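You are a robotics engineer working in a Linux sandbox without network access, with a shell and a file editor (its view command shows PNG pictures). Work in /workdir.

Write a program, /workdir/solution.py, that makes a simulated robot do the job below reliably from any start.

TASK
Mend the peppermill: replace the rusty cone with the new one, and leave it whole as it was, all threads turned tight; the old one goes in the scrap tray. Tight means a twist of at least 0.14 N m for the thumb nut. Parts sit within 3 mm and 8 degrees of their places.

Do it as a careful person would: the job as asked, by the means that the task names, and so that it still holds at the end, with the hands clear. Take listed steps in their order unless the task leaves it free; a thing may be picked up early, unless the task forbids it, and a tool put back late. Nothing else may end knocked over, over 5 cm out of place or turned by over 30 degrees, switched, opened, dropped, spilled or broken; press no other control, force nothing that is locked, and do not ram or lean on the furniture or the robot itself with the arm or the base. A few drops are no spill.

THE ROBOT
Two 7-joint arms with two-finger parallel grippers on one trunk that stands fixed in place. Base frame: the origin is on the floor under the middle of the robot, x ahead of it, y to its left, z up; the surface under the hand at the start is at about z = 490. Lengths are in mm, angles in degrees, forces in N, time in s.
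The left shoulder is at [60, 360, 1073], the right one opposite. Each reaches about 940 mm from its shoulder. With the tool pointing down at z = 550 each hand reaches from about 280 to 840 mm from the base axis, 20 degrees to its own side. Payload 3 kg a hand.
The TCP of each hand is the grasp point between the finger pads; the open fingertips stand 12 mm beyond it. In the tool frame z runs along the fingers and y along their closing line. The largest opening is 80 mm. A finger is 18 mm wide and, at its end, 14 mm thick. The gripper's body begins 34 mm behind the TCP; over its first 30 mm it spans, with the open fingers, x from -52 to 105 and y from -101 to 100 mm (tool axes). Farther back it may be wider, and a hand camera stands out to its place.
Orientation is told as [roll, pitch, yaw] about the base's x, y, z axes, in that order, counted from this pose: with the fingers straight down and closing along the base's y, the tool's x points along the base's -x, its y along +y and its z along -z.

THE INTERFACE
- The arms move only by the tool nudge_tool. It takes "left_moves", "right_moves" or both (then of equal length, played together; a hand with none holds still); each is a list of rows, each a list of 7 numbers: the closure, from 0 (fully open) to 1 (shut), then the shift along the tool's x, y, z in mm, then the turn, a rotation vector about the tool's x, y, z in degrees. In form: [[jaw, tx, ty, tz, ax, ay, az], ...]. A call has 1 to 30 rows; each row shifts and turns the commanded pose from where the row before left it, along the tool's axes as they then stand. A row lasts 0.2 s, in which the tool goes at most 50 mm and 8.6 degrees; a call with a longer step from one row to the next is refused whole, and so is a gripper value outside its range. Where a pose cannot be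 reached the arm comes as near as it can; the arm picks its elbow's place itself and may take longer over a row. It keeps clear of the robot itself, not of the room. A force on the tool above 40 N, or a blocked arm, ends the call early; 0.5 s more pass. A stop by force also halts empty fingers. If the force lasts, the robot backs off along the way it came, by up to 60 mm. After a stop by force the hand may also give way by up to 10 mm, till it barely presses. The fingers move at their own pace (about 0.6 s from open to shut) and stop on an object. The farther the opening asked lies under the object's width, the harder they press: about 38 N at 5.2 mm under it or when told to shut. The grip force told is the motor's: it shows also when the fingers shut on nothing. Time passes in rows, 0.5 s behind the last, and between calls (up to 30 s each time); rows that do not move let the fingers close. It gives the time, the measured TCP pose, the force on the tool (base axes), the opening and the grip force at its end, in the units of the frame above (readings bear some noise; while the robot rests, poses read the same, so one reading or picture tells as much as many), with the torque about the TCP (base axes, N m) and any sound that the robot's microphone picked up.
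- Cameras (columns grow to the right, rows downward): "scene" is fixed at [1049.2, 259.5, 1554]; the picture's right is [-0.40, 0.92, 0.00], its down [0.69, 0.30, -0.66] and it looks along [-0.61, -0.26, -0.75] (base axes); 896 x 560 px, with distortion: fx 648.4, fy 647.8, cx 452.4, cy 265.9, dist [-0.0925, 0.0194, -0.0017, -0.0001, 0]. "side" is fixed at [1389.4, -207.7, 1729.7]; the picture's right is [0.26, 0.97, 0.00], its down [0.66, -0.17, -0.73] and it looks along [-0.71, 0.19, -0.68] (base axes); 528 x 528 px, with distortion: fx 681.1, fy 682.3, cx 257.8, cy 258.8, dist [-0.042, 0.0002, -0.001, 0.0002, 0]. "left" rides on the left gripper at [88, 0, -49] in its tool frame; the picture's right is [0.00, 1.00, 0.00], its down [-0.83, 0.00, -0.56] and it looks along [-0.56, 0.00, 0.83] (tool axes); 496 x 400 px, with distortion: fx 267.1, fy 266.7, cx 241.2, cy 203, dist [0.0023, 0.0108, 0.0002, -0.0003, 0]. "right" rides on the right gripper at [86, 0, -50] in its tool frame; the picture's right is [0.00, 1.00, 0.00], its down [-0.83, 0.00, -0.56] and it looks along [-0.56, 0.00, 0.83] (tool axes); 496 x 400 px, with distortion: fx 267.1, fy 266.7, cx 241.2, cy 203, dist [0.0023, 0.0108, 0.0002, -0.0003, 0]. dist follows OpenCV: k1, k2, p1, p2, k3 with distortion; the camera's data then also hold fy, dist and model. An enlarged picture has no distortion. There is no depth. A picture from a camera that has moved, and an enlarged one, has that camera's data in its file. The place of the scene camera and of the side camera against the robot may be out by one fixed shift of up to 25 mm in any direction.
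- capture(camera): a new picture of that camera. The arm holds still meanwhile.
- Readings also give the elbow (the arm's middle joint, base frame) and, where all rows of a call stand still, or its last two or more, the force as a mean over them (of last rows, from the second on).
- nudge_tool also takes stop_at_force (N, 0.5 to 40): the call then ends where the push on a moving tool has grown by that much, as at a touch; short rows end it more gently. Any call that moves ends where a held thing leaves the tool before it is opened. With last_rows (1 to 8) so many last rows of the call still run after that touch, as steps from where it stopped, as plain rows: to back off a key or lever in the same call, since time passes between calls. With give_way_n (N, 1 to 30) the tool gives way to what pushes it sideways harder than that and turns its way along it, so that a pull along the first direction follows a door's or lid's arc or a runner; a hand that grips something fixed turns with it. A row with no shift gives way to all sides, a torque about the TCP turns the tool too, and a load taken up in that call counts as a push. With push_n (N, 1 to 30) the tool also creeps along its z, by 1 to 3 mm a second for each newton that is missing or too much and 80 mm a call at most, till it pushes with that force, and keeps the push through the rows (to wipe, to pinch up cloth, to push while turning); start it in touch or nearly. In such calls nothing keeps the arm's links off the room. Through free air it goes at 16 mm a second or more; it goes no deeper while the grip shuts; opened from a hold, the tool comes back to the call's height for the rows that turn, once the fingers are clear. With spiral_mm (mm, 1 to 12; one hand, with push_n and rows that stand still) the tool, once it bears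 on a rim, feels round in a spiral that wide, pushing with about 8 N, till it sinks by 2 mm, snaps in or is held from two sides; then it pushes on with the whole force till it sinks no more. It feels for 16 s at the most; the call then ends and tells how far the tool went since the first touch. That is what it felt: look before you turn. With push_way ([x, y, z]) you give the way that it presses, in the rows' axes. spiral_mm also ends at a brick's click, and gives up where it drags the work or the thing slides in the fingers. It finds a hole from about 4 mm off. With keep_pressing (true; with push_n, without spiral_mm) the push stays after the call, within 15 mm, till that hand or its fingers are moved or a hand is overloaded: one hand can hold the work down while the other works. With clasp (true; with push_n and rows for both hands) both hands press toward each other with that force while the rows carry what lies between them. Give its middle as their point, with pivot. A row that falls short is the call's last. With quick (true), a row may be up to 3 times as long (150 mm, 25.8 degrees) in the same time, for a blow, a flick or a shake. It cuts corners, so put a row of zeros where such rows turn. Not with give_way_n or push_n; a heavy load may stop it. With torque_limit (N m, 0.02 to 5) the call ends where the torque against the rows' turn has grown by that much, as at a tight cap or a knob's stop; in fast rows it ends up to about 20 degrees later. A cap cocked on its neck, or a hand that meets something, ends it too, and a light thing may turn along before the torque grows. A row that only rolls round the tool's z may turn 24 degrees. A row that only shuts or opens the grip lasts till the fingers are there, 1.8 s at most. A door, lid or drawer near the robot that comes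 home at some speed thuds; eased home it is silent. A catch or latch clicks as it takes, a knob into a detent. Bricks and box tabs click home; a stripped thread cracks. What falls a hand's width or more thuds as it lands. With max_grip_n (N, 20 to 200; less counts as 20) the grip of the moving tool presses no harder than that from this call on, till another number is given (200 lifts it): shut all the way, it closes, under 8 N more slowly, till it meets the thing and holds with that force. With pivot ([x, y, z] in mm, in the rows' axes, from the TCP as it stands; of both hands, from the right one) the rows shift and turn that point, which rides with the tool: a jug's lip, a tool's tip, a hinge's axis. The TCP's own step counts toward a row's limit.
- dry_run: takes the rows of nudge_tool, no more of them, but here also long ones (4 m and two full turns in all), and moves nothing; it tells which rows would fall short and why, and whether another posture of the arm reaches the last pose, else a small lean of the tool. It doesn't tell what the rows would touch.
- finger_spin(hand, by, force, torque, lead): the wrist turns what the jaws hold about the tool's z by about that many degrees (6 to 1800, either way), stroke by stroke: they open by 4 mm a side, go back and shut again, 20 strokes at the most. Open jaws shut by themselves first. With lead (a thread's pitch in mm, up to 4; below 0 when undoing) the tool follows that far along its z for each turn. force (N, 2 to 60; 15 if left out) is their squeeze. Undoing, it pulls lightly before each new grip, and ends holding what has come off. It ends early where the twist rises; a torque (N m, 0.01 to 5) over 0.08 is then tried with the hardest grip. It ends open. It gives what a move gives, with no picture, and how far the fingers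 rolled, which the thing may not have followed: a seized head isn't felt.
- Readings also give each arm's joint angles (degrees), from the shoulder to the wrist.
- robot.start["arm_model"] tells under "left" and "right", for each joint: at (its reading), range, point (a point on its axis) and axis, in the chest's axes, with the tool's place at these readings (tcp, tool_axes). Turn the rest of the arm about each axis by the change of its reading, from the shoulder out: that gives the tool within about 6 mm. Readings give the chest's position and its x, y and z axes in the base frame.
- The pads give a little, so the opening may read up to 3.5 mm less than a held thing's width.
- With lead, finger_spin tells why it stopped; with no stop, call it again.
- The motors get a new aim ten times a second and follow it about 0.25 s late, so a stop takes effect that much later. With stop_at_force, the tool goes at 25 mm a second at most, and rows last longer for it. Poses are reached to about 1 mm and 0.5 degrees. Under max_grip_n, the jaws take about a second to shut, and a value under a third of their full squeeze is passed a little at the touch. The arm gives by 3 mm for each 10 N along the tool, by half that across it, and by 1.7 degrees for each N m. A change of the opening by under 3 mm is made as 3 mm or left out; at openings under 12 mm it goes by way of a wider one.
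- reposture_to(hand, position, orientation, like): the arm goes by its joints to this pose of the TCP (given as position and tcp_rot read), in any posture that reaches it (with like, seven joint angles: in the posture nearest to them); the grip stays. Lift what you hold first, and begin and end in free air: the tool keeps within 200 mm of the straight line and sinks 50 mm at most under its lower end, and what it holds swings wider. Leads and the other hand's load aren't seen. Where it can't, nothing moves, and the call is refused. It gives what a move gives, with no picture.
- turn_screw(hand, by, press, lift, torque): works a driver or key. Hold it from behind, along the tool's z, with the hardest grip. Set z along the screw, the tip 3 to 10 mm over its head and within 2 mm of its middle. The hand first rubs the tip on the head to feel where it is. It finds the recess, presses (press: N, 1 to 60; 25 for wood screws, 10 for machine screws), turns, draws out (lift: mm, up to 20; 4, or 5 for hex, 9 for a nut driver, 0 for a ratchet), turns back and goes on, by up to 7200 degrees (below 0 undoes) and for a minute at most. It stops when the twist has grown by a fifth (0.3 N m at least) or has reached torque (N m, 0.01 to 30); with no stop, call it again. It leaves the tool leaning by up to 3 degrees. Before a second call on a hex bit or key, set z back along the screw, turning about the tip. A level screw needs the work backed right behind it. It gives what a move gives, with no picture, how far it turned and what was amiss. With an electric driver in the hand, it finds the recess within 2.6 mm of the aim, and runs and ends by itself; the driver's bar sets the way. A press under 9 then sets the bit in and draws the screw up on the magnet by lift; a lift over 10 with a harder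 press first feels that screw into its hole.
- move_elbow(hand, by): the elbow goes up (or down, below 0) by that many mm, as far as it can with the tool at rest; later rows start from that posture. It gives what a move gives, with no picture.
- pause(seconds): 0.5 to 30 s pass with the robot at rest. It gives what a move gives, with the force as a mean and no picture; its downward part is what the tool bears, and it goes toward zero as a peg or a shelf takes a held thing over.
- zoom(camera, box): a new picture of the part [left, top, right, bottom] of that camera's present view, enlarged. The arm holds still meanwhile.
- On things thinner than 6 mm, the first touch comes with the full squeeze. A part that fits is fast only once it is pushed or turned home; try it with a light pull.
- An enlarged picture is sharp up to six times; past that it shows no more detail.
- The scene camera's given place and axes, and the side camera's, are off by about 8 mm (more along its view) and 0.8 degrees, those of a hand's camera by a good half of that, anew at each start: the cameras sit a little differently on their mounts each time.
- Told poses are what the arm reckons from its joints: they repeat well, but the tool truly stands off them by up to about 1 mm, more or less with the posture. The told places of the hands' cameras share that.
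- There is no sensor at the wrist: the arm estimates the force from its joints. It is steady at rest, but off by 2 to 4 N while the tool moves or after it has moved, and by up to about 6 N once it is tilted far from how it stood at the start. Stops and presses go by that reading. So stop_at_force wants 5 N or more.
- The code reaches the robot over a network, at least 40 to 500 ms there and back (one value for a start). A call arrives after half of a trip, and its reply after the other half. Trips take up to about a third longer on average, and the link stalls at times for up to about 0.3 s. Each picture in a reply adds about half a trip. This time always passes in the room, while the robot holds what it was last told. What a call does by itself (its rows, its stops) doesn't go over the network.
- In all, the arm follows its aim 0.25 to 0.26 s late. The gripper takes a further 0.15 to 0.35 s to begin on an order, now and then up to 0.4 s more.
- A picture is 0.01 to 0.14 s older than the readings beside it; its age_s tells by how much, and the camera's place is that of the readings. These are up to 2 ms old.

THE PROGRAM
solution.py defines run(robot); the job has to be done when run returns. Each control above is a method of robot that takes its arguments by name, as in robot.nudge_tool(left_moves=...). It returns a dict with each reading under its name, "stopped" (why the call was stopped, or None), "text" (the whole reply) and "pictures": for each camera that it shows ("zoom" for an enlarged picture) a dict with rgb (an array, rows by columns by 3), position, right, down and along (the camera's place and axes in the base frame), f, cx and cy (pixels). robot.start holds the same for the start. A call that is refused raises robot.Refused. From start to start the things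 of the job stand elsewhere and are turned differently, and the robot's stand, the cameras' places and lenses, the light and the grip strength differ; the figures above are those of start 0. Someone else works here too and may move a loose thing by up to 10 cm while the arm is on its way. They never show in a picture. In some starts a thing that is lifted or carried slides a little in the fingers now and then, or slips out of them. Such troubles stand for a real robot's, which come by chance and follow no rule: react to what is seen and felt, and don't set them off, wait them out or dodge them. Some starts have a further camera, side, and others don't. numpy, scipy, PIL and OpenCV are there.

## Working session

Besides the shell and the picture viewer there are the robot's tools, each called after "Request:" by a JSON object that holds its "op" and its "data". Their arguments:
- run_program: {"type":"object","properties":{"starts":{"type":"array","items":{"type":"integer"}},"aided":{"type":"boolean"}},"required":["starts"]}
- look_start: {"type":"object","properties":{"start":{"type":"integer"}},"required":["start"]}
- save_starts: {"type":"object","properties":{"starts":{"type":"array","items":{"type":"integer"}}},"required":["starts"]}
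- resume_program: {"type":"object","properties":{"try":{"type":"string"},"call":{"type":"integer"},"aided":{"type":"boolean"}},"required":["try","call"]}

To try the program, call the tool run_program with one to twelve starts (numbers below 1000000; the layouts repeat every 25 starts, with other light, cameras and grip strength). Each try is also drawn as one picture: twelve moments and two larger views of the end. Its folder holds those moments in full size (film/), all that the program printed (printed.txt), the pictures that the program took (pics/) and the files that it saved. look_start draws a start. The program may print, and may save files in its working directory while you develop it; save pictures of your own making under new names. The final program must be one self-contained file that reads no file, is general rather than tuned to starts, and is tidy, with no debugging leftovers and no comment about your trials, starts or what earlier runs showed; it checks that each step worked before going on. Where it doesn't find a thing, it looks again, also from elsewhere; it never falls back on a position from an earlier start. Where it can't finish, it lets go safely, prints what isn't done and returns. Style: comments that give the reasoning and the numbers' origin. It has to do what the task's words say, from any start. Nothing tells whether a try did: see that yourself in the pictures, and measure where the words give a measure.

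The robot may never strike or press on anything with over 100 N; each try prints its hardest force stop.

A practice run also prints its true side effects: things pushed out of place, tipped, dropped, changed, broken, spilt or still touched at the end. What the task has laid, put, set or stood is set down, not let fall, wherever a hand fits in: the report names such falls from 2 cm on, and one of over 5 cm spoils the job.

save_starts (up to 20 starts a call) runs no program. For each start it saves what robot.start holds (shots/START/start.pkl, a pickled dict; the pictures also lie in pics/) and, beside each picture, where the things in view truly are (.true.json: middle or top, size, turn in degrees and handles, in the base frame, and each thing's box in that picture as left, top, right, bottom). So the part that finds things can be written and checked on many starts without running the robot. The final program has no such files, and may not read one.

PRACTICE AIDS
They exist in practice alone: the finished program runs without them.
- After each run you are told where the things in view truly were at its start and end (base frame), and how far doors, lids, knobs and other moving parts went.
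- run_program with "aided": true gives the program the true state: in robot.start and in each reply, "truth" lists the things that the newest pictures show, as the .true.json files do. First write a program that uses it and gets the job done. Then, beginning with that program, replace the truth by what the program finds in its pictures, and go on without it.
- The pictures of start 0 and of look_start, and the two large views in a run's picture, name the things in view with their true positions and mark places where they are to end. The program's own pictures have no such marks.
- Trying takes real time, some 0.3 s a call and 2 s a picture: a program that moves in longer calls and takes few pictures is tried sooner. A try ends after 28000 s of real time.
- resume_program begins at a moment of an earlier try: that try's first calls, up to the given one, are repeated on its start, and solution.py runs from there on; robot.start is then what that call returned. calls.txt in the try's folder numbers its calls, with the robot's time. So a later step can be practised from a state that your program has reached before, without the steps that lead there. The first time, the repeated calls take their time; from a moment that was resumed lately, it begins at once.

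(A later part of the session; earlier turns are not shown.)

```bash
cd /workdir; cat src/e_eyes.py
```

```text
# ------------------------------------------------------------------------- seeing and getting about

FOUND = 0.45   # the share of a model's edges that has to show for a thing to count as found
LOOK_HEIGHT = RIM + 120.0   # the TCP over the mill's foot for a look: any held part clears the tip


class Bench:
    """What is known of the things on the table, and the looks and paths that go with it."""

    def __init__(self, robot):
        self.robot = robot
        self.arm = Arm(robot, 'left')
        self.lens = View(robot.start['pictures']['left'])
        self.mount = inv(self.arm.pose) @ self.lens.told
        self.error = np.eye(4)
        self.mill = self.board = None
        self.stack = {}    # the parts on the spindle, each with its yaw against the mill
        self.loose = {}    # the things on the table, each with its pose
        self.held = None   # the part in the fingers
        self.hold = None   # its pose in the tool frame

    def seat(self, part, yaw=None):
        return self.mill @ shift(z=part.seat) @ turn(z=self.stack[part] if yaw is None else yaw)

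    def things(self, but=()):
        """Shape and pose of everything that stands on the table or sits on the spindle."""
        known = [(part.shape, self.seat(part)) for part in self.stack if part not in but]
        known += [(thing.shape, pose) for thing, pose in self.loose.items() if thing not in but]
        return known + [(shape, pose) for shape, pose in ((MILL, self.mill), (BOARD, self.board))
                        if pose is not None and shape not in but]

    def table(self):
        return self.mill[2, 3] - BOARD_THICKNESS

    def clearance(self, pose, opening, but=(), load=True):
        """The least gap between the hand at this pose, with its load, and anything else."""
        points = [PALM.points] + [block.surface(6.0) for block in finger_blocks(opening)]
        if self.held and load:
            points.append(apply(self.hold, self.held.shape.points))
        points = apply(pose, np.vstack(points))
        return min([points[:, 2].min() - self.table()]
                   + [shape.gap(apply(inv(at), points)).min() for shape, at in self.things(but)])

    def move(self, *goals):
        self.heed(self.arm.move(*goals))

    def heed(self, stopped):
        """After a move that had to run to its end."""
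        self.check_fingers()
        if stopped:
            raise Setback(f'the arm was stopped: {stopped}')

    def check_fingers(self):
        if self.held and self.arm.opening < self.held.width - 5:
            part, self.held = self.held, None
            self.loose[part] = self.arm.pose @ self.hold
            self.loose[part][2, 3] = self.table()
            raise Setback(f'the {part.name} slipped out of the fingers')

    def travel(self, goal):
        """Up, across and down. It crosses as low as is safe, so that a slip would fall little."""
        ends = (self.arm.aim, goal)
        opening = max(self.arm.opening, self.arm.asked)
        lowest = max(pose[2, 3] for pose in ends)
        for height in np.arange(lowest, max(lowest, self.mill[2, 3] + 280) + 1, 15):
            a, b = (self.arm.within_reach(shift(z=height - pose[2, 3]) @ pose, 0) for pose in ends)
            if all(self.clearance(pose, opening) > 10 for pose in self.arm.line(a, b, step=20)):
                break
        self.move(a, b, goal)

    def look(self, points, margin, but=()):
        """An enlarged picture that shows these points and margin mm around them."""
        local = apply(inv(self.arm.pose @ self.mount @ self.error), points)
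        pixels = self.lens.pixels(local)
        extra = margin * self.lens.focal[0] / max(local[:, 2].mean(), 50.0)
        low = np.clip(pixels.min(axis=0) - extra, 0, self.lens.limit)
        high = np.clip(pixels.max(axis=0) + extra, 0, self.lens.limit)
        # The box keeps the picture's proportions, and more than six times shows nothing new.
        half = self.lens.limit / 2 * np.clip(((high - low) / self.lens.limit).max(), 1 / 6, 1)
        middle = np.clip((low + high) / 2, half, self.lens.limit - half)
        box = np.round([*(middle - half), *(middle + half)]).astype(int).tolist()
        view = View(self.robot.zoom(camera='left', box=box)['pictures']['zoom'], self.error)
        view.screens = [(Shape(4.0, *finger_blocks(self.arm.opening)), self.arm.pose)]
        view.screens += [(shape, pose) for shape, pose in self.things(but) if shape is not BOARD]
        if self.held and self.held not in but:
            view.screens.append((self.held.shape, self.arm.pose @ self.hold))
        return view

    def vantage(self, point, height, swing=0.0):
        """A tool pose from which the camera, 88 mm behind the TCP, sees the point well."""
        yaw = bearing(point - self.arm.shoulder) + swing
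        return self.arm.within_reach(tool(point + [0, 0, height], yaw))

    # ----- the mill

    def spot_mill(self, view, height=None):
        """The mill's pose from its blue bowl and its edges; its yaw is good up to quarter turns."""
        best = (0.0, None)
        eye = view.pose[:3, 3]
        for rim in blue_bowls(view):
            if height is None:
                stretches = np.arange(0.86, 1.07, 0.02)
            else:
                stretches = [(height + RIM - eye[2]) / (rim[2] - eye[2])]
            poses = [shift(*(eye + (rim - eye) * stretch)) @ shift(z=-RIM) @ turn(z=yaw)
                     for stretch in stretches for yaw in range(0, 90, 5)]
            spread = [5, 5, 10 if height is None else 0.3, 0.1, 0.1, 5]
            best = max(best, locate(view, MILL, poses, 9, spread, tries=5), key=lambda hit: hit[0])
        return best[1] if best[0] > 0.35 else None

    def first_sight(self):
        """Find the mill from high up: where the cameras first showed blue, else all over."""
        height = self.arm.pose[2, 3]
        guesses = [rim for picture in self.robot.start['pictures'].values()
                   for rim in blue_bowls(View(picture))[:1]]
        guesses = [rim for rim in guesses if 300 < rim[0] < 1100 and abs(rim[1]) < 700]
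        for x, y, *_ in guesses + [(x, y) for x in (700, 500) for y in (150, -100, 400)]:
            self.move(self.arm.within_reach(tool((x - 60, y, height), 0)))
            picture = self.robot.capture(camera='left')['pictures']['left']
            for rim in blue_bowls(View(picture)):
                view = self.look([rim - [0, 0, 20]], 115)
                pose = self.spot_mill(view)
                if pose is not None:
                    return view, pose
        raise Failure('the mill was not found')

    def calibrate(self):
        """Find the mill and, together with it, how the camera truly sits on the hand.

        The camera may be 12 mm off its told place, and a bore leaves a play of 0.4 mm. Views of
        the mill from three sides show the level part of that error and the camera's turn; the
        finger pads show the part along the fingers.
        """
        view, pose = self.first_sight()
        self.mill = pose
        views, poses = [view], [pose]
        for swing in (0, 130, -130):
            over = self.mill[:3, 3] + [0, 0, LOOK_HEIGHT + 15]
            self.travel(self.arm.within_reach(tool(over, self.arm.middle_yaw(over) + swing)))
            view = self.look(self.mill_top(), 25, but=[MILL])
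            pose = self.spot_mill(view)
            if pose is None or apart(pose, self.mill) > 35:
                raise Setback('the mill was not where it had been seen')
            views.append(view)
            poses.append(pose)

        # A first guess: the shift of the camera that makes the views agree on the mill's place.
        rows = [np.c_[np.eye(3), -view.told[:3, :3]] for view in views] + [np.eye(6)[3:] / 20]
        guess = np.linalg.lstsq(np.vstack(rows), np.concatenate([p[:3, 3] for p in poses]
                                                                + [np.zeros(3)]), rcond=None)[0]
        mill, error = shift(*guess[:3]) @ turn(z=bearing(pose[:3, 0])), shift(*guess[3:])
        sights = [(view, MILL) for view in views]
        spread = [8, 8, 8, 0.7, 0.7, 0.7, 8, 8, 8, 0.02, 0.02, 3]

        def place(x):
            camera = inv(varied(error, x[:6]))
            return [camera @ (inv(view.told) @ varied(mill, x[6:]) if shape is MILL
                              else inv(self.mount)) for view, shape in sights]

        x, _ = fit(sights, place, spread, (4, 3, 2, 1, 0.6))
        mill, error = varied(mill, x[6:]), varied(error, x[:6])

        self.error = error
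        self.travel(self.arm.within_reach(tool(over, self.arm.middle_yaw(over))))
        rises = []
        for opening in (20.0, 40.0):
            self.arm.grip(opening)
            pads = fingers(self.arm.opening)
            view = self.look(apply(self.arm.pose, pads.points), 14)
            view.screens = []
            starts = [shift(z=dz) @ self.arm.pose for dz in np.arange(-14, 14.1, 0.5)]
            share, pose = locate(view, pads, starts, 1.5, [1, 1, 3, 0.1, 0.1, 0.1])
            if share < FOUND:
                raise Setback('the finger pads were not seen')
            rises.append(pose[2, 3] - self.arm.pose[2, 3])
            sights.append((view, pads))
        # Pads that seem too high mean a camera, and with it a mill, that lie lower.
        lower = shift(z=-np.mean(rises))
        mill, error = lower @ mill, inv(view.told) @ lower @ view.told @ error
        x, share = fit(sights, place, spread)
        if share < FOUND:
            raise Setback('the views of the mill disagree')
        self.mill, self.error = self.level(varied(mill, x[6:])), varied(error, x[:6])

    @staticmethod
    def level(pose):
        return shift(*pose[:3, 3]) @ turn(z=bearing(pose[:3, 0]))

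    def mill_top(self):
        return apply(self.mill, [(x, y, 85) for x in (-64, 64) for y in (-64, 64)]
                     + [(0, 0, SPINDLE_TIP + 14)])

    def see_mill(self):
        """Renew the mill's pose from where the hand is. Returns the picture."""
        view = self.look(self.mill_top(), 3, but=[MILL])
        poses = [self.mill @ turn(z=yaw) for yaw in (0, -4, 4, -8, 8, -12, 12)]
        share, pose = locate(view, MILL, poses, 5, [3, 3, 0.3, 0.05, 0.05, 5], tries=2)
        if share < FOUND:
            self.find_mill_again()
            raise Setback('the mill had been moved')
        self.mill = self.level(pose)
        return view

    def find_mill_again(self):
        self.move(self.arm.within_reach(shift(z=self.mill[2, 3] + 300 - self.arm.aim[2, 3])
                                        @ self.arm.aim))
        for swing in (0, -100, 70):
            self.travel(self.vantage(self.mill[:3, 3], 330, swing))
            view = self.look([self.mill[:3, 3] + [0, 0, RIM]], 200, but=[MILL, *self.stack])
            pose = self.spot_mill(view, self.mill[2, 3])
            if pose is not None:
                old = bearing(self.mill[:3, 0])
                self.mill = shift(*pose[:3, 3]) @ turn(z=old + wrap(bearing(pose[:3, 0]) - old, 90))
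                return
        raise Failure('the mill was not found again')

    def see_yaw(self, view, part, yaws):
        """The yaw of the bridge or the crank on the spindle, as (share of edges found, yaw)."""
        screens, view.screens = view.screens, [s for s in view.screens if s[0] is not part.shape]
        view.screens.append((MILL, self.mill))
        poses = [self.seat(part, yaw) @ turn(y=2 if part is crank else 0) for yaw in yaws]
        share, pose = locate(view, part.shape, poses, 0.5, [0.4, 0.4, 0.5, 2, 2, 4])
        view.screens = screens
        return share, bearing((inv(self.mill) @ pose)[:3, 0])

    def see_rise(self, view, part):
        """How far a part on the spindle stands over its seat."""
        view.screens = [screen for screen in view.screens if screen[0] is not part.shape]
        poses = [shift(z=rise) @ self.seat(part) for rise in np.arange(-1, 10, 0.4)]
        share, pose = locate(view, part.shape, poses, 0.1, [0.15, 0.15, 2, 0.5, 0.5, 3])
        if share < FOUND:
            raise Setback(f'the {part.name} was not seen on the spindle')
        return pose[2, 3] - self.seat(part)[2, 3]

    def see_hold(self):
        """Renew the held part's pose. Between the pads it can slide, and swing about their line."""
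        part, pose = self.held, self.arm.pose @ self.hold
        points = part.shape.points[np.hypot(*part.shape.points[:, :2].T) < 60]
        view = self.look(apply(pose, points), 8, but=[part])
        axes = self.arm.pose[:3, [2, 0, 1]]
        share, seen = refine(view, part.shape, pose, [0.5, 0.5, 0.5, 2, 0.5, 1], axes)
        poses = [self.arm.pose @ turn(y=swing) @ self.hold for swing in range(-18, 19, 3)]
        other, slid = locate(view, part.shape, poses, 7, [3, 3, 0.5, 2, 0.5, 4], axes)
        if other > share + 0.05:
            share, seen = other, slid
        if share < FOUND:
            raise Setback(f'the {part.name} was not seen in the fingers')
        self.hold = inv(self.arm.pose) @ seen

    # ----- the table

    def survey(self):
        """Find the green board, and map the bare table top between it and the robot."""
        x, y, top = self.mill[:3, 3]
        self.travel(tool((x - 230, y + 40, top + 380), 0))
        view = View(self.robot.capture(camera='left')['pictures']['left'], self.error)
        cell, origin = 4.0, np.array([x - 400, y - 480])
        grid = origin + cell * np.stack(np.meshgrid(np.arange(190), np.arange(240)), -1)

        def colours(height):
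            return np.log(view.colours(np.dstack([grid, 0 * grid[..., 0] + height])) + 4)

        red, green, blue = np.moveaxis(colours(top), -1, 0)
        mask = ((green - red > 0.15) & (green - blue > -0.1)).astype(np.uint8)
        patches = cv2.findContours(cv2.morphologyEx(mask, cv2.MORPH_OPEN, np.ones((3, 3))),
                                   cv2.RETR_EXTERNAL, cv2.CHAIN_APPROX_NONE)[0]
        patches = [patch for patch in patches if cv2.contourArea(patch) * cell**2 > 4000]
        if not patches:
            raise Setback('the board was not seen')
        middle, sides, yaw = cv2.minAreaRect(np.vstack(patches))
        self.board = (shift(*(origin + cell * np.array(middle)), self.table())
                      @ turn(z=yaw if sides[0] > sides[1] else yaw + 90))

        # Bare wood is what looks like the strip just around the board; its grooves are narrow.
        colour = cv2.medianBlur(colours(self.table()), 5)
        gap = BOARD.gap(apply(inv(self.board), np.dstack([grid, 0 * red + top - 1])))
        unlike = colour - np.median(colour[(gap > 20) & (gap < 60)], axis=0)
        wood = ((abs(unlike[..., 0] - unlike[..., 1]) < 0.12) & (abs(unlike[..., 1]) < 0.4)
                & (abs(unlike[..., 1] - unlike[..., 2]) < 0.25) & (gap > 0))
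        room = cell * cv2.distanceTransform(np.pad(wood, 1).astype(np.uint8), cv2.DIST_L2, 3)
        self.bare = lambda points: map_coordinates(
            room, ((points[:, :2] - origin) / cell + 1).T[::-1], order=1)
        self.spots = sorted(grid[::4, ::4][room[1:-1:4, 1:-1:4] > 40],
                            key=lambda spot: np.linalg.norm(spot - [x, y]))

    # ----- loose things

    def floors(self, point):
        """The heights on which a thing may rest near a point."""
        gap = BOARD.gap(apply(inv(self.board), [*point[:2], self.table() + 7]))
        return [height for height, there in ((self.mill[2, 3], gap < 30), (self.table(), gap >= -7))
                if there]

    def see_close(self, thing, pose, half):
        """The thing's pose within half mm of this one, from an enlarged picture, or None."""
        rest, period = min(thing.rests, key=lambda rest: abs(tilt(rest[0]) - tilt(pose)))
        view = self.look(apply(pose, thing.shape.points), half, but=[thing])
        yaw = bearing((pose @ inv(rest))[:3, 0])
        poses = [shift(*pose[:2, 3], floor) @ turn(z=yaw + swing) @ rest
                 for floor in self.floors(pose[:3, 3])
                 for swing in (np.arange(-16, 17, 4) if period else [0])]
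        lean = 2.0 if period else 0.3
        share, pose = locate(view, thing.shape, poses, half, [5, 5, 0.5, lean, lean, 5])
        return pose if share > FOUND else None

    def search(self, thing, around, radius):
        """Look for a thing tile by tile, nearest first; then once more from another side."""
        tile, cell = 200.0, 50.0
        ticks = tile * np.arange(-3, 4)
        tiles = sorted((np.array([x, y]) for x in ticks for y in ticks
                        if math.hypot(x, y) < radius + tile / 2), key=np.linalg.norm)
        cells = np.arange(-tile / 2 + cell / 2, tile / 2, cell)
        self.loose.pop(thing, None)
        for swing, offset in itertools.product((0, -110), tiles):
            middle = np.array([*(around[:2] + offset), self.mill[2, 3]])
            if not 300 < apart(shift(*middle), shift(*self.arm.shoulder)) < 950:
                continue
            self.travel(self.vantage(middle, 270, swing))
            corners = middle + [(x, y, 0) for x in (-tile / 2, tile / 2)
                                for y in (-tile / 2, tile / 2)]
            view = self.look(corners, thing.shape.size)
            for rest, period in thing.rests:
                poses = [shift(x, y, floor) @ turn(z=yaw) @ rest
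                         for x in middle[0] + cells for y in middle[1] + cells
                         for floor in self.floors((x, y)) for yaw in range(0, period or 1, 12)]
                hits = [refine(view, thing.shape, pose, [5, 5, 1, 1, 1, 8])
                        for pose in scan(view, thing.shape, poses, cell / 2)[:8]]
                hits = [hit for hit in hits if all(apart(hit[1], at) > 12
                                                   for _, at in self.things(but=[BOARD]))]
                share, pose = max(hits, key=lambda hit: hit[0], default=(0.0, None))
                pose = self.see_close(thing, pose, 8) if share > FOUND else None
                if pose is not None:
                    self.loose[thing] = pose
                    return
        raise Failure(f'the {thing.name} was not found')
```

```bash
cd /workdir; cat src/f_job.py; cat dev/debug.py dev/p2.py dev/vt.py dev/build.sh
```

```text
# ------------------------------------------------------------------------------------------ job

HOVER = 55.0    # the TCP's height over a grip for the last look
STROKE = 300.0  # the last joint runs through 328 degrees


class Mender(Bench):
    """The steps of the job. Each can be run again after a Setback and goes on from what is so."""

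    def __init__(self, robot):
        super().__init__(robot)
        self.yaws = {}   # how each part sat on the spindle at first

    def insist(self, step, *arguments):
        for _ in range(5):
            try:
                return step(*arguments)
            except Setback as setback:
                print(f'Trying again: {setback}.')
        raise Failure(f'gave up at {step.__name__.replace("_", " ")}')

    # ----- taking and letting go

    def grasps(self, part, pose):
        """Tool poses that hold an upright part, the handiest first."""
        now = self.arm.coordinates(self.arm.aim)[3]
        for lean in (0, 10, -10, 20, -20) if part.shape is CONE else (0,):
            poses = [pose @ shift(z=part.grip) @ turn(z=skew) @ turn(y=lean) @ DOWN
                     for skew in part.skews]
            if part is not crank:
                poses.sort(key=lambda grasp: abs(self.arm.coordinates(grasp)[3] - now))
            yield from poses

    def over_spindle(self, part, grasp):
        """From a grasp of the seated part, the pose in which its foot is 5 mm over the tip."""
        return shift(z=SPINDLE_TIP + 5 - part.seat) @ grasp

    def seating(self, part, hold):
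        """The tool pose that seats a part held like this, turned as it was if that can be."""
        for yaw in sorted(range(0, 360, part.period), key=lambda yaw: abs(wrap(yaw))):
            pose = self.seat(part, self.yaws[part] + yaw) @ inv(hold)
            if self.arm.reaches(pose) and self.arm.reaches(self.over_spindle(part, pose)):
                return pose, self.yaws[part] + yaw
        return None

    def fits(self, grasp, opening, part):
        """Whether the arm reaches a grasp and can come straight down to it."""
        return all(self.arm.reaches(pose) and self.clearance(pose, opening, [part], False) > 0.3
                   for pose in (shift(z=rise) @ grasp for rise in (0, 25, HOVER)))

    def close_on(self, part, pose, grasp):
        """Come down around the part, shut the fingers and check that they hold it."""
        above = shift(z=14 + max(apply(pose, part.shape.pieces[0].surface(4))[:, 2].max()
                                 - grasp[2, 3], 0) + 3) @ grasp
        self.move(above)
        if self.arm.feel(grasp, 7.0):
            self.move(shift(z=HOVER) @ grasp)
            raise Setback(f'the fingers met something at the {part.name}')
        self.arm.play([grasp] * 2)
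        self.arm.grip(0.0)
        if abs(self.arm.opening - part.width) > 2.5:
            self.arm.grip(part.width + 14)
            self.move(shift(z=HOVER) @ grasp)
            raise Setback(f'the fingers did not close on the {part.name}')
        self.note_hold(part, pose)

    def note_hold(self, part, pose):
        self.stack.pop(part, None)
        self.loose.pop(part, None)
        self.held, self.hold = part, inv(self.arm.pose) @ pose
        # The pads draw it onto their middle plane.
        self.hold[1, 3] -= apply(self.hold, [0, 0, part.grip])[1] - PADS_OFF

    def let_go(self):
        part, self.held = self.held, None
        self.arm.grip(part.width + 14)
        self.move(self.arm.within_reach(shift(z=HOVER) @ self.arm.aim, 0))

    def take_off(self, part):
        """Lift a part off the spindle."""
        self.arm.asked = part.width + 14
        for _ in range(2):
            pose = self.seat(part)
            grasp = next((g for g in self.grasps(part, pose) if self.arm.reaches(g)
                          and self.arm.reaches(self.over_spindle(part, g))), None)
            if grasp is None:
                raise Failure(f'the {part.name} is out of reach')
            self.travel(self.arm.within_reach(shift(z=LOOK_HEIGHT - part.seat - part.grip) @ grasp))
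            view = self.see_mill()
            if part is crank:
                self.see_crank(view)
            change = self.seat(part) @ inv(pose)
            if abs(bearing(change[:3, 0])) < 10:
                break
        self.close_on(part, self.seat(part), change @ grasp)
        self.heed(self.arm.feel(self.over_spindle(part, self.arm.aim), 10.0))

    def pick_up(self, part):
        """Take a part from the table, after a look from right above it."""
        for _ in range(5):
            pose = self.loose[part]
            fallen = tilt(pose) > 45
            opening = part.width + 14
            grasp = next((g for g in (self.neck_grasps(pose) if fallen else self.grasps(part, pose))
                          if self.fits(g, opening, part)
                          and (fallen or part is old_cone or self.seating(part, inv(g) @ pose))),
                         None)
            if grasp is None:
                raise Failure(f'the hand cannot get at the {part.name}')
            self.arm.asked = opening
            self.travel(shift(z=HOVER) @ grasp)
            seen = self.see_close(part, pose, 12)
            if seen is None:
                self.search(part, pose[:3, 3], 130)
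                continue
            self.loose[part] = seen
            if apart(seen, pose) < 4 and abs(bearing((seen @ inv(pose))[:3, 0])) < 5:
                self.close_on(part, seen, seen @ inv(pose) @ grasp)
                self.move(shift(z=25) @ self.arm.aim)
                if not fallen:
                    return
                self.stand_up(part)
        raise Setback(f'the {part.name} did not stay where it was seen')

    def take(self, part):
        if self.held is not part:
            (self.take_off if part in self.stack else self.pick_up)(part)

    # ----- a cone that lies on its side

    def neck_grasps(self, pose):
        """Grips across the neck, with the hand leaned over it as far as the table lets it."""
        heading = bearing(pose[:3, 2])
        floor = apply(pose, CONE.points)[:, 2].min()
        # Leaning away from the camera's side, the hand has 18 degrees more room than toward it,
        # and as much less when it sets the cone down.
        for less, (lean, swing) in itertools.product((0, 4, 8), ((39, 0), (21, 180))):
            a = math.radians(lean - less)
            point = [*apply(pose, [0, 0, 39])[:2], floor + 12 * math.cos(a) + 9 * math.sin(a) + 1.5]
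            yield shift(*point) @ turn(z=heading) @ turn(y=lean - less) @ turn(z=swing) @ DOWN

    def stand_up(self, part):
        """Swing the hand over and set the cone on the rim of its skirt; let go, it rocks upright.

        Its weight lies 13 mm over a foot of 17 mm radius, so it does so from up to 51 degrees.
        """
        self.see_hold()
        for lean in range(20, 43, 3):
            pose = shift(z=16.7 * math.sin(math.radians(lean))) @ turn(y=lean)
            if self.clearance(shift(-2000, 0, self.table()) @ pose @ inv(self.hold), 40,
                              load=False) > 2:
                break
        self.set_on_table(part, pose)

    # ----- putting down

    def lower(self, goal, speed=10.0):
        """Go down till the load meets something. Returns how far over the goal that was."""
        stopped = self.arm.feel(shift(z=-6) @ goal, 6.0, speed)
        self.check_fingers()
        return self.arm.pose[2, 3] - goal[2, 3] if stopped else -math.inf

    def set_on_table(self, part, rest=UPRIGHT):
        """Set the held part down on bare table near the mill, with room for the hand."""
        now = bearing((self.arm.aim @ self.hold @ inv(rest))[:3, 0])
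        others = self.things(but=[BOARD])
        for spot, swing in itertools.product(self.spots, (0, 45, -45, 90, -90, 135, -135, 180)):
            pose = shift(*spot, self.table()) @ turn(z=now + swing) @ rest
            points, goal = apply(pose, part.shape.points), pose @ inv(self.hold)
            if (self.bare(points).min() > 25 and self.arm.slack(goal) > 40
                    and all(shape.gap(apply(inv(at), points)).min() > 50 for shape, at in others)
                    and self.fits(goal, part.width + 14, part)
                    and self.clearance(shift(z=15) @ goal, 60, load=False) > 12):
                break
        else:
            raise Failure(f'there is no room for the {part.name}')
        self.travel(shift(z=12) @ goal)
        if abs(self.lower(goal)) > 5.5:
            self.spots = [other for other in self.spots if np.linalg.norm(other - spot) > 40]
            self.move(shift(z=30) @ self.arm.aim)
            self.see_hold()
            raise Setback(f'the {part.name} did not meet the table where it should')
        self.loose[part] = (shift(*(self.arm.pose @ self.hold)[:2, 3], self.table())
                            @ turn(z=now + swing) @ part.rests[0][0])
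        self.let_go()

    def park(self, part):
        self.take(part)
        self.see_hold()
        self.set_on_table(part)

    def scrap(self):
        """Stand the rusty cone in the tray, as near its middle as the arm can."""
        self.take(old_cone)
        for _ in range(4):
            pose, goal = self.loose[tray], self.tray_goal()
            self.travel(self.arm.within_reach(shift(z=110) @ goal, 0))
            seen = self.see_close(tray, pose, 15)
            if seen is None:
                self.search(tray, pose[:3, 3], 130)
                continue
            self.loose[tray] = seen
            self.see_hold()
            goal = self.tray_goal()
            self.travel(shift(z=30) @ goal)
            self.move(shift(z=10) @ goal)
            if abs(self.lower(goal)) > 5.5:
                self.move(shift(z=40) @ self.arm.aim)
                continue
            self.loose[old_cone] = shift(*(self.arm.pose @ self.hold)[:2, 3],
                                         seen[2, 3] + TRAY_FLOOR)
            self.let_go()
            return
        raise Setback('the rusty cone did not reach the floor of the tray')

    def tray_goal(self):
        middle = self.loose[tray] @ shift(z=TRAY_FLOOR)
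        outward = bearing(middle[:3, 3] - self.arm.shoulder)
        now = bearing((self.arm.aim @ self.hold)[:3, 0])
        # The floor of 84 x 104 mm leaves the skirt 25 and 35 mm to each side.
        places = [(0, 0)] + list(itertools.product((0, 15, -15), (0, 25, -25)))[1:]
        for lean, place in itertools.product((0, 8, 16), places):
            foot = apply(middle, [*place, 16.7 * math.sin(math.radians(lean))])
            for way, swing in itertools.product((0, 40, -40) if lean else (0,),
                                                sorted(range(-180, 180, 20), key=abs)):
                goal = (shift(*foot) @ turn(z=outward + way) @ turn(y=-lean)
                        @ turn(z=now + swing - outward - way) @ inv(self.hold))
                if self.arm.slack(goal) > 8 and self.fits(goal, 30, old_cone):
                    return goal
        raise Failure('the hand cannot get at the tray')

    def put_on(self, part):
        """Thread a part onto the spindle and lower it to its seat."""
        self.take(part)
        goal, _ = self.aim_at_seat(part)
        self.travel(self.arm.within_reach(shift(z=LOOK_HEIGHT - part.seat - part.grip) @ goal))
        self.see_mill()
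        self.see_hold()
        goal, yaw = self.aim_at_seat(part)
        over = self.over_spindle(part, goal)
        self.move(over)
        self.arm.play([self.arm.aim] * 3)
        stopped = self.arm.feel(shift(z=-13) @ over, 6.0, 10.0)
        stopped = stopped or self.arm.feel(shift(z=5) @ goal, 6.0)
        self.check_fingers()
        rise = self.arm.pose[2, 3] - goal[2, 3] if stopped else self.lower(goal)
        if abs(rise) > 2:
            self.heed(self.arm.feel(over, 10.0))
            raise Setback(f'the {part.name} stopped {rise:.1f} mm over its seat')
        self.stack[part] = yaw
        self.let_go()

    def aim_at_seat(self, part):
        found = self.seating(part, self.hold)
        if found is None:
            raise Failure(f'the {part.name} cannot be brought to its seat')
        return found

    def see_crank(self, view):
        share, self.stack[crank] = self.see_yaw(view, crank, range(0, 360, 3))
        if share < 0.3:
            raise Setback('the crank was not seen on the spindle')

    # ----- the nut

    def around_nut(self, rise, swing):
        """The tool on the spindle's axis, swung from the middle of the last joint's range."""
        point = self.mill[:3, 3] + [0, 0, nut.seat + nut.grip + rise]
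        return tool(point, self.arm.middle_yaw(point) + swing)

    def roll(self, angle, step=23.0, **options):
        """Turn the hand about its own axis; above zero undoes the nut."""
        count = math.ceil(abs(angle) / step)
        return self.arm.play([self.arm.aim @ turn(z=-angle * (k + 1) / count)
                              for k in range(count)], **options)

    def grip_nut(self, swing):
        """Wind the open hand to swing, look, and shut it on the nut. Returns the nut's rise."""
        self.arm.asked = nut.width + 14
        if apart(self.arm.aim, self.mill) > 3 or self.arm.aim[2, 3] > self.seat(nut)[2, 3] + 30:
            self.travel(self.arm.within_reach(self.around_nut(70, swing)))
            self.see_mill()
            self.move(self.around_nut(30, swing))
            self.heed(self.arm.feel(self.around_nut(self.rise, swing), 7.0))
        else:
            self.heed(self.roll(self.arm.coordinates(self.around_nut(0, swing))[3]
                                - self.arm.coordinates(self.arm.aim)[3]))
        self.move(self.around_nut(self.rise, swing))
        self.rise = self.see_rise(self.see_mill(), nut)
        self.move(self.around_nut(self.rise, swing))
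        self.arm.grip(0.0)
        if abs(self.arm.opening - nut.width) > 2.5:
            self.arm.grip(nut.width + 14)
            raise Setback('the fingers did not close on the thumb nut')

    def unscrew(self):
        """Undo the nut under a light pull, so that it comes away the moment that it is free."""
        for count in range(16):
            self.grip_nut(-STROKE / 2)
            if count == 0:
                self.tight_rise = self.rise
            pose, start = shift(z=self.rise) @ self.seat(nut), self.arm.pose
            way = 1 if count == 0 else -1
            self.roll(STROKE, push_n=4.0, push_way=[0, 0, way], torque_limit=0.45)
            if self.arm.pose[2, 3] - start[2, 3] > 4:
                self.note_hold(nut, self.arm.pose @ inv(start) @ pose)
                self.move(self.arm.within_reach(self.around_nut(30, STROKE / 2), 0))
                return
            self.rise += STROKE / 360 * PITCH
            self.arm.grip(nut.width + 14)
        raise Failure('the thumb nut does not come off')

    def start_nut(self):
        """Set the nut on the spindle's tip and give it its first turn."""
        self.take(nut)
        self.travel(self.arm.within_reach(self.around_nut(70, STROKE / 2)))
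        self.see_mill()
        self.see_hold()
        turned = self.around_nut(0, STROKE / 2) @ self.hold
        axis = shift(*self.mill[:3, 3]) @ shift(z=SPINDLE_TIP) @ turn(z=bearing(turned[:3, 0]))
        goal = axis @ inv(self.hold)
        self.move(shift(z=5) @ goal)
        self.arm.play([self.arm.aim] * 3)
        if abs(self.lower(goal)) > 3:
            self.move(shift(z=20) @ goal)
            raise Setback('the thumb nut did not meet the spindle')
        axis[2, 3] += self.arm.aim[2, 3] - goal[2, 3]
        self.arm.play([axis @ turn(z=-angle) @ inv(self.hold)
                       for angle in np.linspace(0, STROKE, 39)[1:]], push_n=4.0, torque_limit=0.3)
        self.check_fingers()
        self.rise = SPINDLE_TIP - nut.seat - 1
        self.held, self.stack[nut] = None, 0.0
        self.arm.grip(nut.width + 14)

    def screw_down(self):
        for _ in range(16):
            self.grip_nut(STROKE / 2)
            left = (self.rise - self.tight_rise) / PITCH * 360
            if left < 200:
                break
            self.roll(-min(STROKE, left - 120), push_n=4.0, torque_limit=0.3)
            self.rise -= min(STROKE, left - 120) / 360 * PITCH
            self.arm.grip(nut.width + 14)

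    # ----- the whole

    def take_stock(self):
        """Note how bridge and crank stand, and find the board, the tray and the new cone."""
        self.stack = {old_cone: 0.0, wheel: 0.0, nut: 0.0}
        view = self.see_mill()
        share, yaw = self.see_yaw(view, bridge, (0, 90))
        self.mill = self.mill @ turn(z=90 * round(yaw / 90))
        self.stack[bridge] = 0.0
        self.see_crank(view)
        self.yaws = {**self.stack, new_cone: 0.0}
        self.rise = 0.0
        self.survey()
        self.search(tray, self.mill[:3, 3] + [0, -150, 0], 400)
        self.search(new_cone, self.mill[:3, 3] + [0, 150, 0], 400)

    def mend(self):
        other = Arm(self.robot, 'right')
        other.move(shift(-100, -230, 0) @ other.aim)
        self.insist(self.calibrate)
        self.insist(self.take_stock)
        self.insist(self.unscrew)
        for part in (nut, crank, wheel, bridge):
            self.insist(self.park, part)
        self.insist(self.scrap)
        for part in (new_cone, bridge, wheel, crank):
            self.insist(self.put_on, part)
        self.insist(self.start_nut)
        self.insist(self.screw_down)


def run(robot):
    Mender(robot).mend()


# =========================================================================== dev logging
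import pickle, time as _time
np.set_printoptions(suppress=True, precision=2, linewidth=200)
LOG = []; STATE = dict(t=0.0, calls=0, truth={})
NAMES = {id(MILL): 'MILL', id(TRAY): 'TRAY', id(CONE): 'CONE', id(BRIDGE): 'BRIDGE', id(WHEEL): 'WHEEL', id(CRANK): 'CRANK', id(NUT): 'NUT', id(BOARD): 'BOARD'}
def _p(p): return '[%.2f %.2f %.2f y%.1f t%.1f]' % (*p[:3, 3], bearing(p[:3, 0]), tilt(p))
OUT = open('log.txt', 'w')
def say(*a): print('%d|%.0f' % (STATE['calls'], STATE['t']), *a, file=OUT, flush=True)
class Spy:
    def __init__(s, robot): s.r = robot; s.start = robot.start; s.Refused = robot.Refused
    def __getattr__(s, k):
        f = getattr(s.r, k)
        def call(**kw):
            r = f(**kw); STATE['calls'] += 1; STATE['t'] = r.get('time_s', STATE['t']); STATE['reply'] = r
            for o in r.get('truth') or []:
                if isinstance(o, dict) and 'centre' in o: STATE['truth'][o['name']] = o
            if k == 'nudge_tool':
                extra = [l for l in r['text'].split('\n') if not l.startswith(('left_', 'right_', 'chest', 'time_s', 'left joints', 'right joints', 'stops so far'))]; extra = [l.replace('the force on the tool changed by as much as was asked; the commanded pose now lies on the row\'s line, as far along as the tool got', 'TOUCH') for l in extra]
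                rows = kw.get('left_moves') or kw.get('right_moves')
                say(' N%d' % len(rows), {a: b for a, b in kw.items() if not a.endswith('moves')} or '', r['left_position'], r['left_tcp_rot'], 'F', r['left_wrist_force'], 'Tz', r['left_wrist_torque'][2], 'o', r['left_opening'], r['left_gripper_force'], extra or '')
            return r
        return call
_vinit = View.__init__
def _vi(s, picture, error=np.eye(4)):
    _vinit(s, picture, error); s.picture, s.error, s.call = picture, error, STATE['calls']
View.__init__ = _vi
def record(tag, view, shape, pose, share, **kw):
    pic = dict(view.picture); pic['rgb'] = cv2.imencode('.png', pic['rgb'])[1]
    b = STATE.get('bench')
    LOG.append(dict(tag=tag, call=view.call, pic=pic, error=view.error, shape=NAMES.get(id(shape), 'PADS'), pose=pose, share=share,
                    screens=[(NAMES.get(id(s), 'FINGERS'), p) for s, p in view.screens], tool=b.arm.pose.copy(), opening=b.arm.opening, truth=dict(STATE['truth']), **kw))
_locate = locate
def locate(view, shape, poses, *a, **kw):
    import sys
    t = _time.time(); share, pose = _locate(view, shape, poses, *a, **kw); who = sys._getframe(1).f_code.co_name
    say('SEE', who, NAMES.get(id(shape), 'PADS'), '%.2f' % share, _p(pose), '%.1fs' % (_time.time() - t)); record(who, view, shape, pose, share)
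    return share, pose
_binit = Bench.__init__
def _bi(s, robot): _binit(s, robot); STATE['bench'] = s
Bench.__init__ = _bi
_sinit = Setback.__init__
def _si(s, *a): _sinit(s, *a); say('SETBACK', *a)
Setback.__init__ = _si
_amove = Arm.move
def _am(s, *g):
    r = _amove(s, *g); d = inv(g[-1]) @ s.pose
    if np.linalg.norm(d[:3, 3]) > 0.7 or tilt(d) > 0.4: say('RESID', d[:3, 3], round(tilt(d), 2))
    return r
Arm.move = _am
def wrapped(fn):
    def run(robot):
        import traceback
        try: fn(Spy(robot))
        except Exception: say(traceback.format_exc()); print(traceback.format_exc()[-400:])
        finally: pickle.dump(LOG, open('log.pkl', 'wb'))
    return run
_see_hold = Bench.see_hold
def _sh(s):
    h = s.hold.copy(); _see_hold(s); f = lambda h: np.r_[apply(h, [0, 0, s.held.grip]), Rotation.from_matrix((h @ DOWN)[:3, :3]).as_euler('zyx', degrees=True)]
    say('HOLD', s.held.name, f(h), '->', f(s.hold))
Bench.see_hold = _sh
_refine = refine
def refine(view, shape, pose, *a, **kw):
    import sys
    share, p = _refine(view, shape, pose, *a, **kw); who = sys._getframe(1).f_code.co_name
    if who == 'see_hold': say('SEE tight', NAMES.get(id(shape)), '%.2f' % share, _p(p)); record('tight', view, shape, p, share)
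    return share, p
_insist = Mender.insist
def _in(s, step, *a):
    say('STEP', step.__name__, *[x.name for x in a]); return _insist(s, step, *a)
Mender.insist = _in
_lower = Mender.lower
def _lo(s, *a, **k):
    r = _lower(s, *a, **k); say('CONTACT %.2f' % r); return r
Mender.lower = _lo
_cal = Bench.calibrate
def _ca(b):
    _cal(b); say('CAL', b.error[:3, 3], Rotation.from_matrix(b.error[:3, :3]).as_rotvec(degrees=True), _p(b.mill))
Bench.calibrate = _ca

def probe(robot):
    b = Mender(robot); b.mend(); A = b.arm
    for k in range(24):
        b.roll(-10, step=5, push_n=8.0)
        T = [A.torque[2]]
        for i in range(2): A.play([A.aim] * 2); T.append(A.torque[2])
        say('TQ', k, np.round(T, 2), A.coordinates(A.pose)[3].round(1))
        if k % 2: b.see_mill()
    A.grip(40); b.move(shift(z=80) @ A.aim); v = b.see_mill(); b.see_crank(v); b.see_rise(v, nut)
run = wrapped(probe)
import sys, json, glob, pickle, time
exec(''.join(open(f'/workdir/src/{n}.py').read() for n in ('a_geometry', 'b_models', 'b2_parts', 'c_vision', 'd_arm', 'e_eyes')))
np.set_printoptions(suppress=True, precision=2, linewidth=170)
def loadpic(run, n):
    f = glob.glob(f'/workdir/runs/{run}/pics/{n:03d}_*.png')[0]; j = json.load(open(f[:-4] + '.json'))
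    j = j.get('camera', j) if not 'position' in j else j
    j['rgb'] = cv2.imread(f)[:, :, ::-1]; return j
def draw(view, items, label=''):
    im = view.rgb[:, :, ::-1].copy()
    for shape, pose in items:
        P, uv, n = view.outline(shape, inv(view.pose) @ pose)
        if not len(P): continue
        s = view.scale(apply(pose, shape.middle)); tol = 2 * max(0.15 * s, .5)
        off, w = view.edges_near(uv, n, max(.4 * s, 1.6))
        for u, o, ww in zip(uv, off, w):
            cv2.circle(im, tuple(np.round(u * 8).astype(int).clip(-9999, 9999).tolist()), 9, (0, 255, 0) if ww > .4 and abs(o) < tol else (0, 0, 255), -1, cv2.LINE_AA, 3)
    cv2.putText(im, label, (4, 16), 0, .5, (255, 0, 255), 2)
    return im
def sheet(ims, cols, f='/tmp/m.png', w=496, h=400):
    out = []
    for im in ims:
        s = min(w / im.shape[1], h / im.shape[0]); im = cv2.resize(im, None, fx=s, fy=s, interpolation=cv2.INTER_AREA) if abs(s - 1) > .02 else im
        c = np.zeros((h, w, 3), np.uint8); c[:im.shape[0], :im.shape[1]] = im[:h, :w]; out.append(c)
    while len(out) % cols: out.append(out[0] * 0)
    cv2.imwrite(f, np.vstack([np.hstack(out[i:i + cols]) for i in range(0, len(out), cols)]))
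def ypr(p): return np.r_[p[:3, 3], bearing(p[:3, 0]), tilt(p)]
def load(run): return pickle.load(open(f'/workdir/runs/{run}/log.pkl', 'rb'))
def mkview(e, screens=True):
    pic = dict(e['pic']); pic['rgb'] = cv2.imdecode(pic['rgb'], 1); v = View(pic, e['error'])
    if screens: v.screens = [(Shape(4.0, *finger_blocks(e['opening'])) if n == 'FINGERS' else globals()[n], p) for n, p in e['screens']]
    return v
def multifit(V, shape, pose, spread, reaches=(3, 2, 1.5, 1, .6, .4)):
    x, s = fit([(v, shape) for v in V], lambda x: [inv(v.pose) @ varied(pose, x) for v in V], spread, reaches)
    return s, varied(pose, x)
#!/bin/bash
cd /workdir; cat src/a_geometry.py src/b_models.py src/b2_parts.py src/c_vision.py src/d_arm.py src/e_eyes.py $(ls src/f_job.py 2>/dev/null) "$@" > solution.py; python3 -m py_compile solution.py && wc -l solution.py
```

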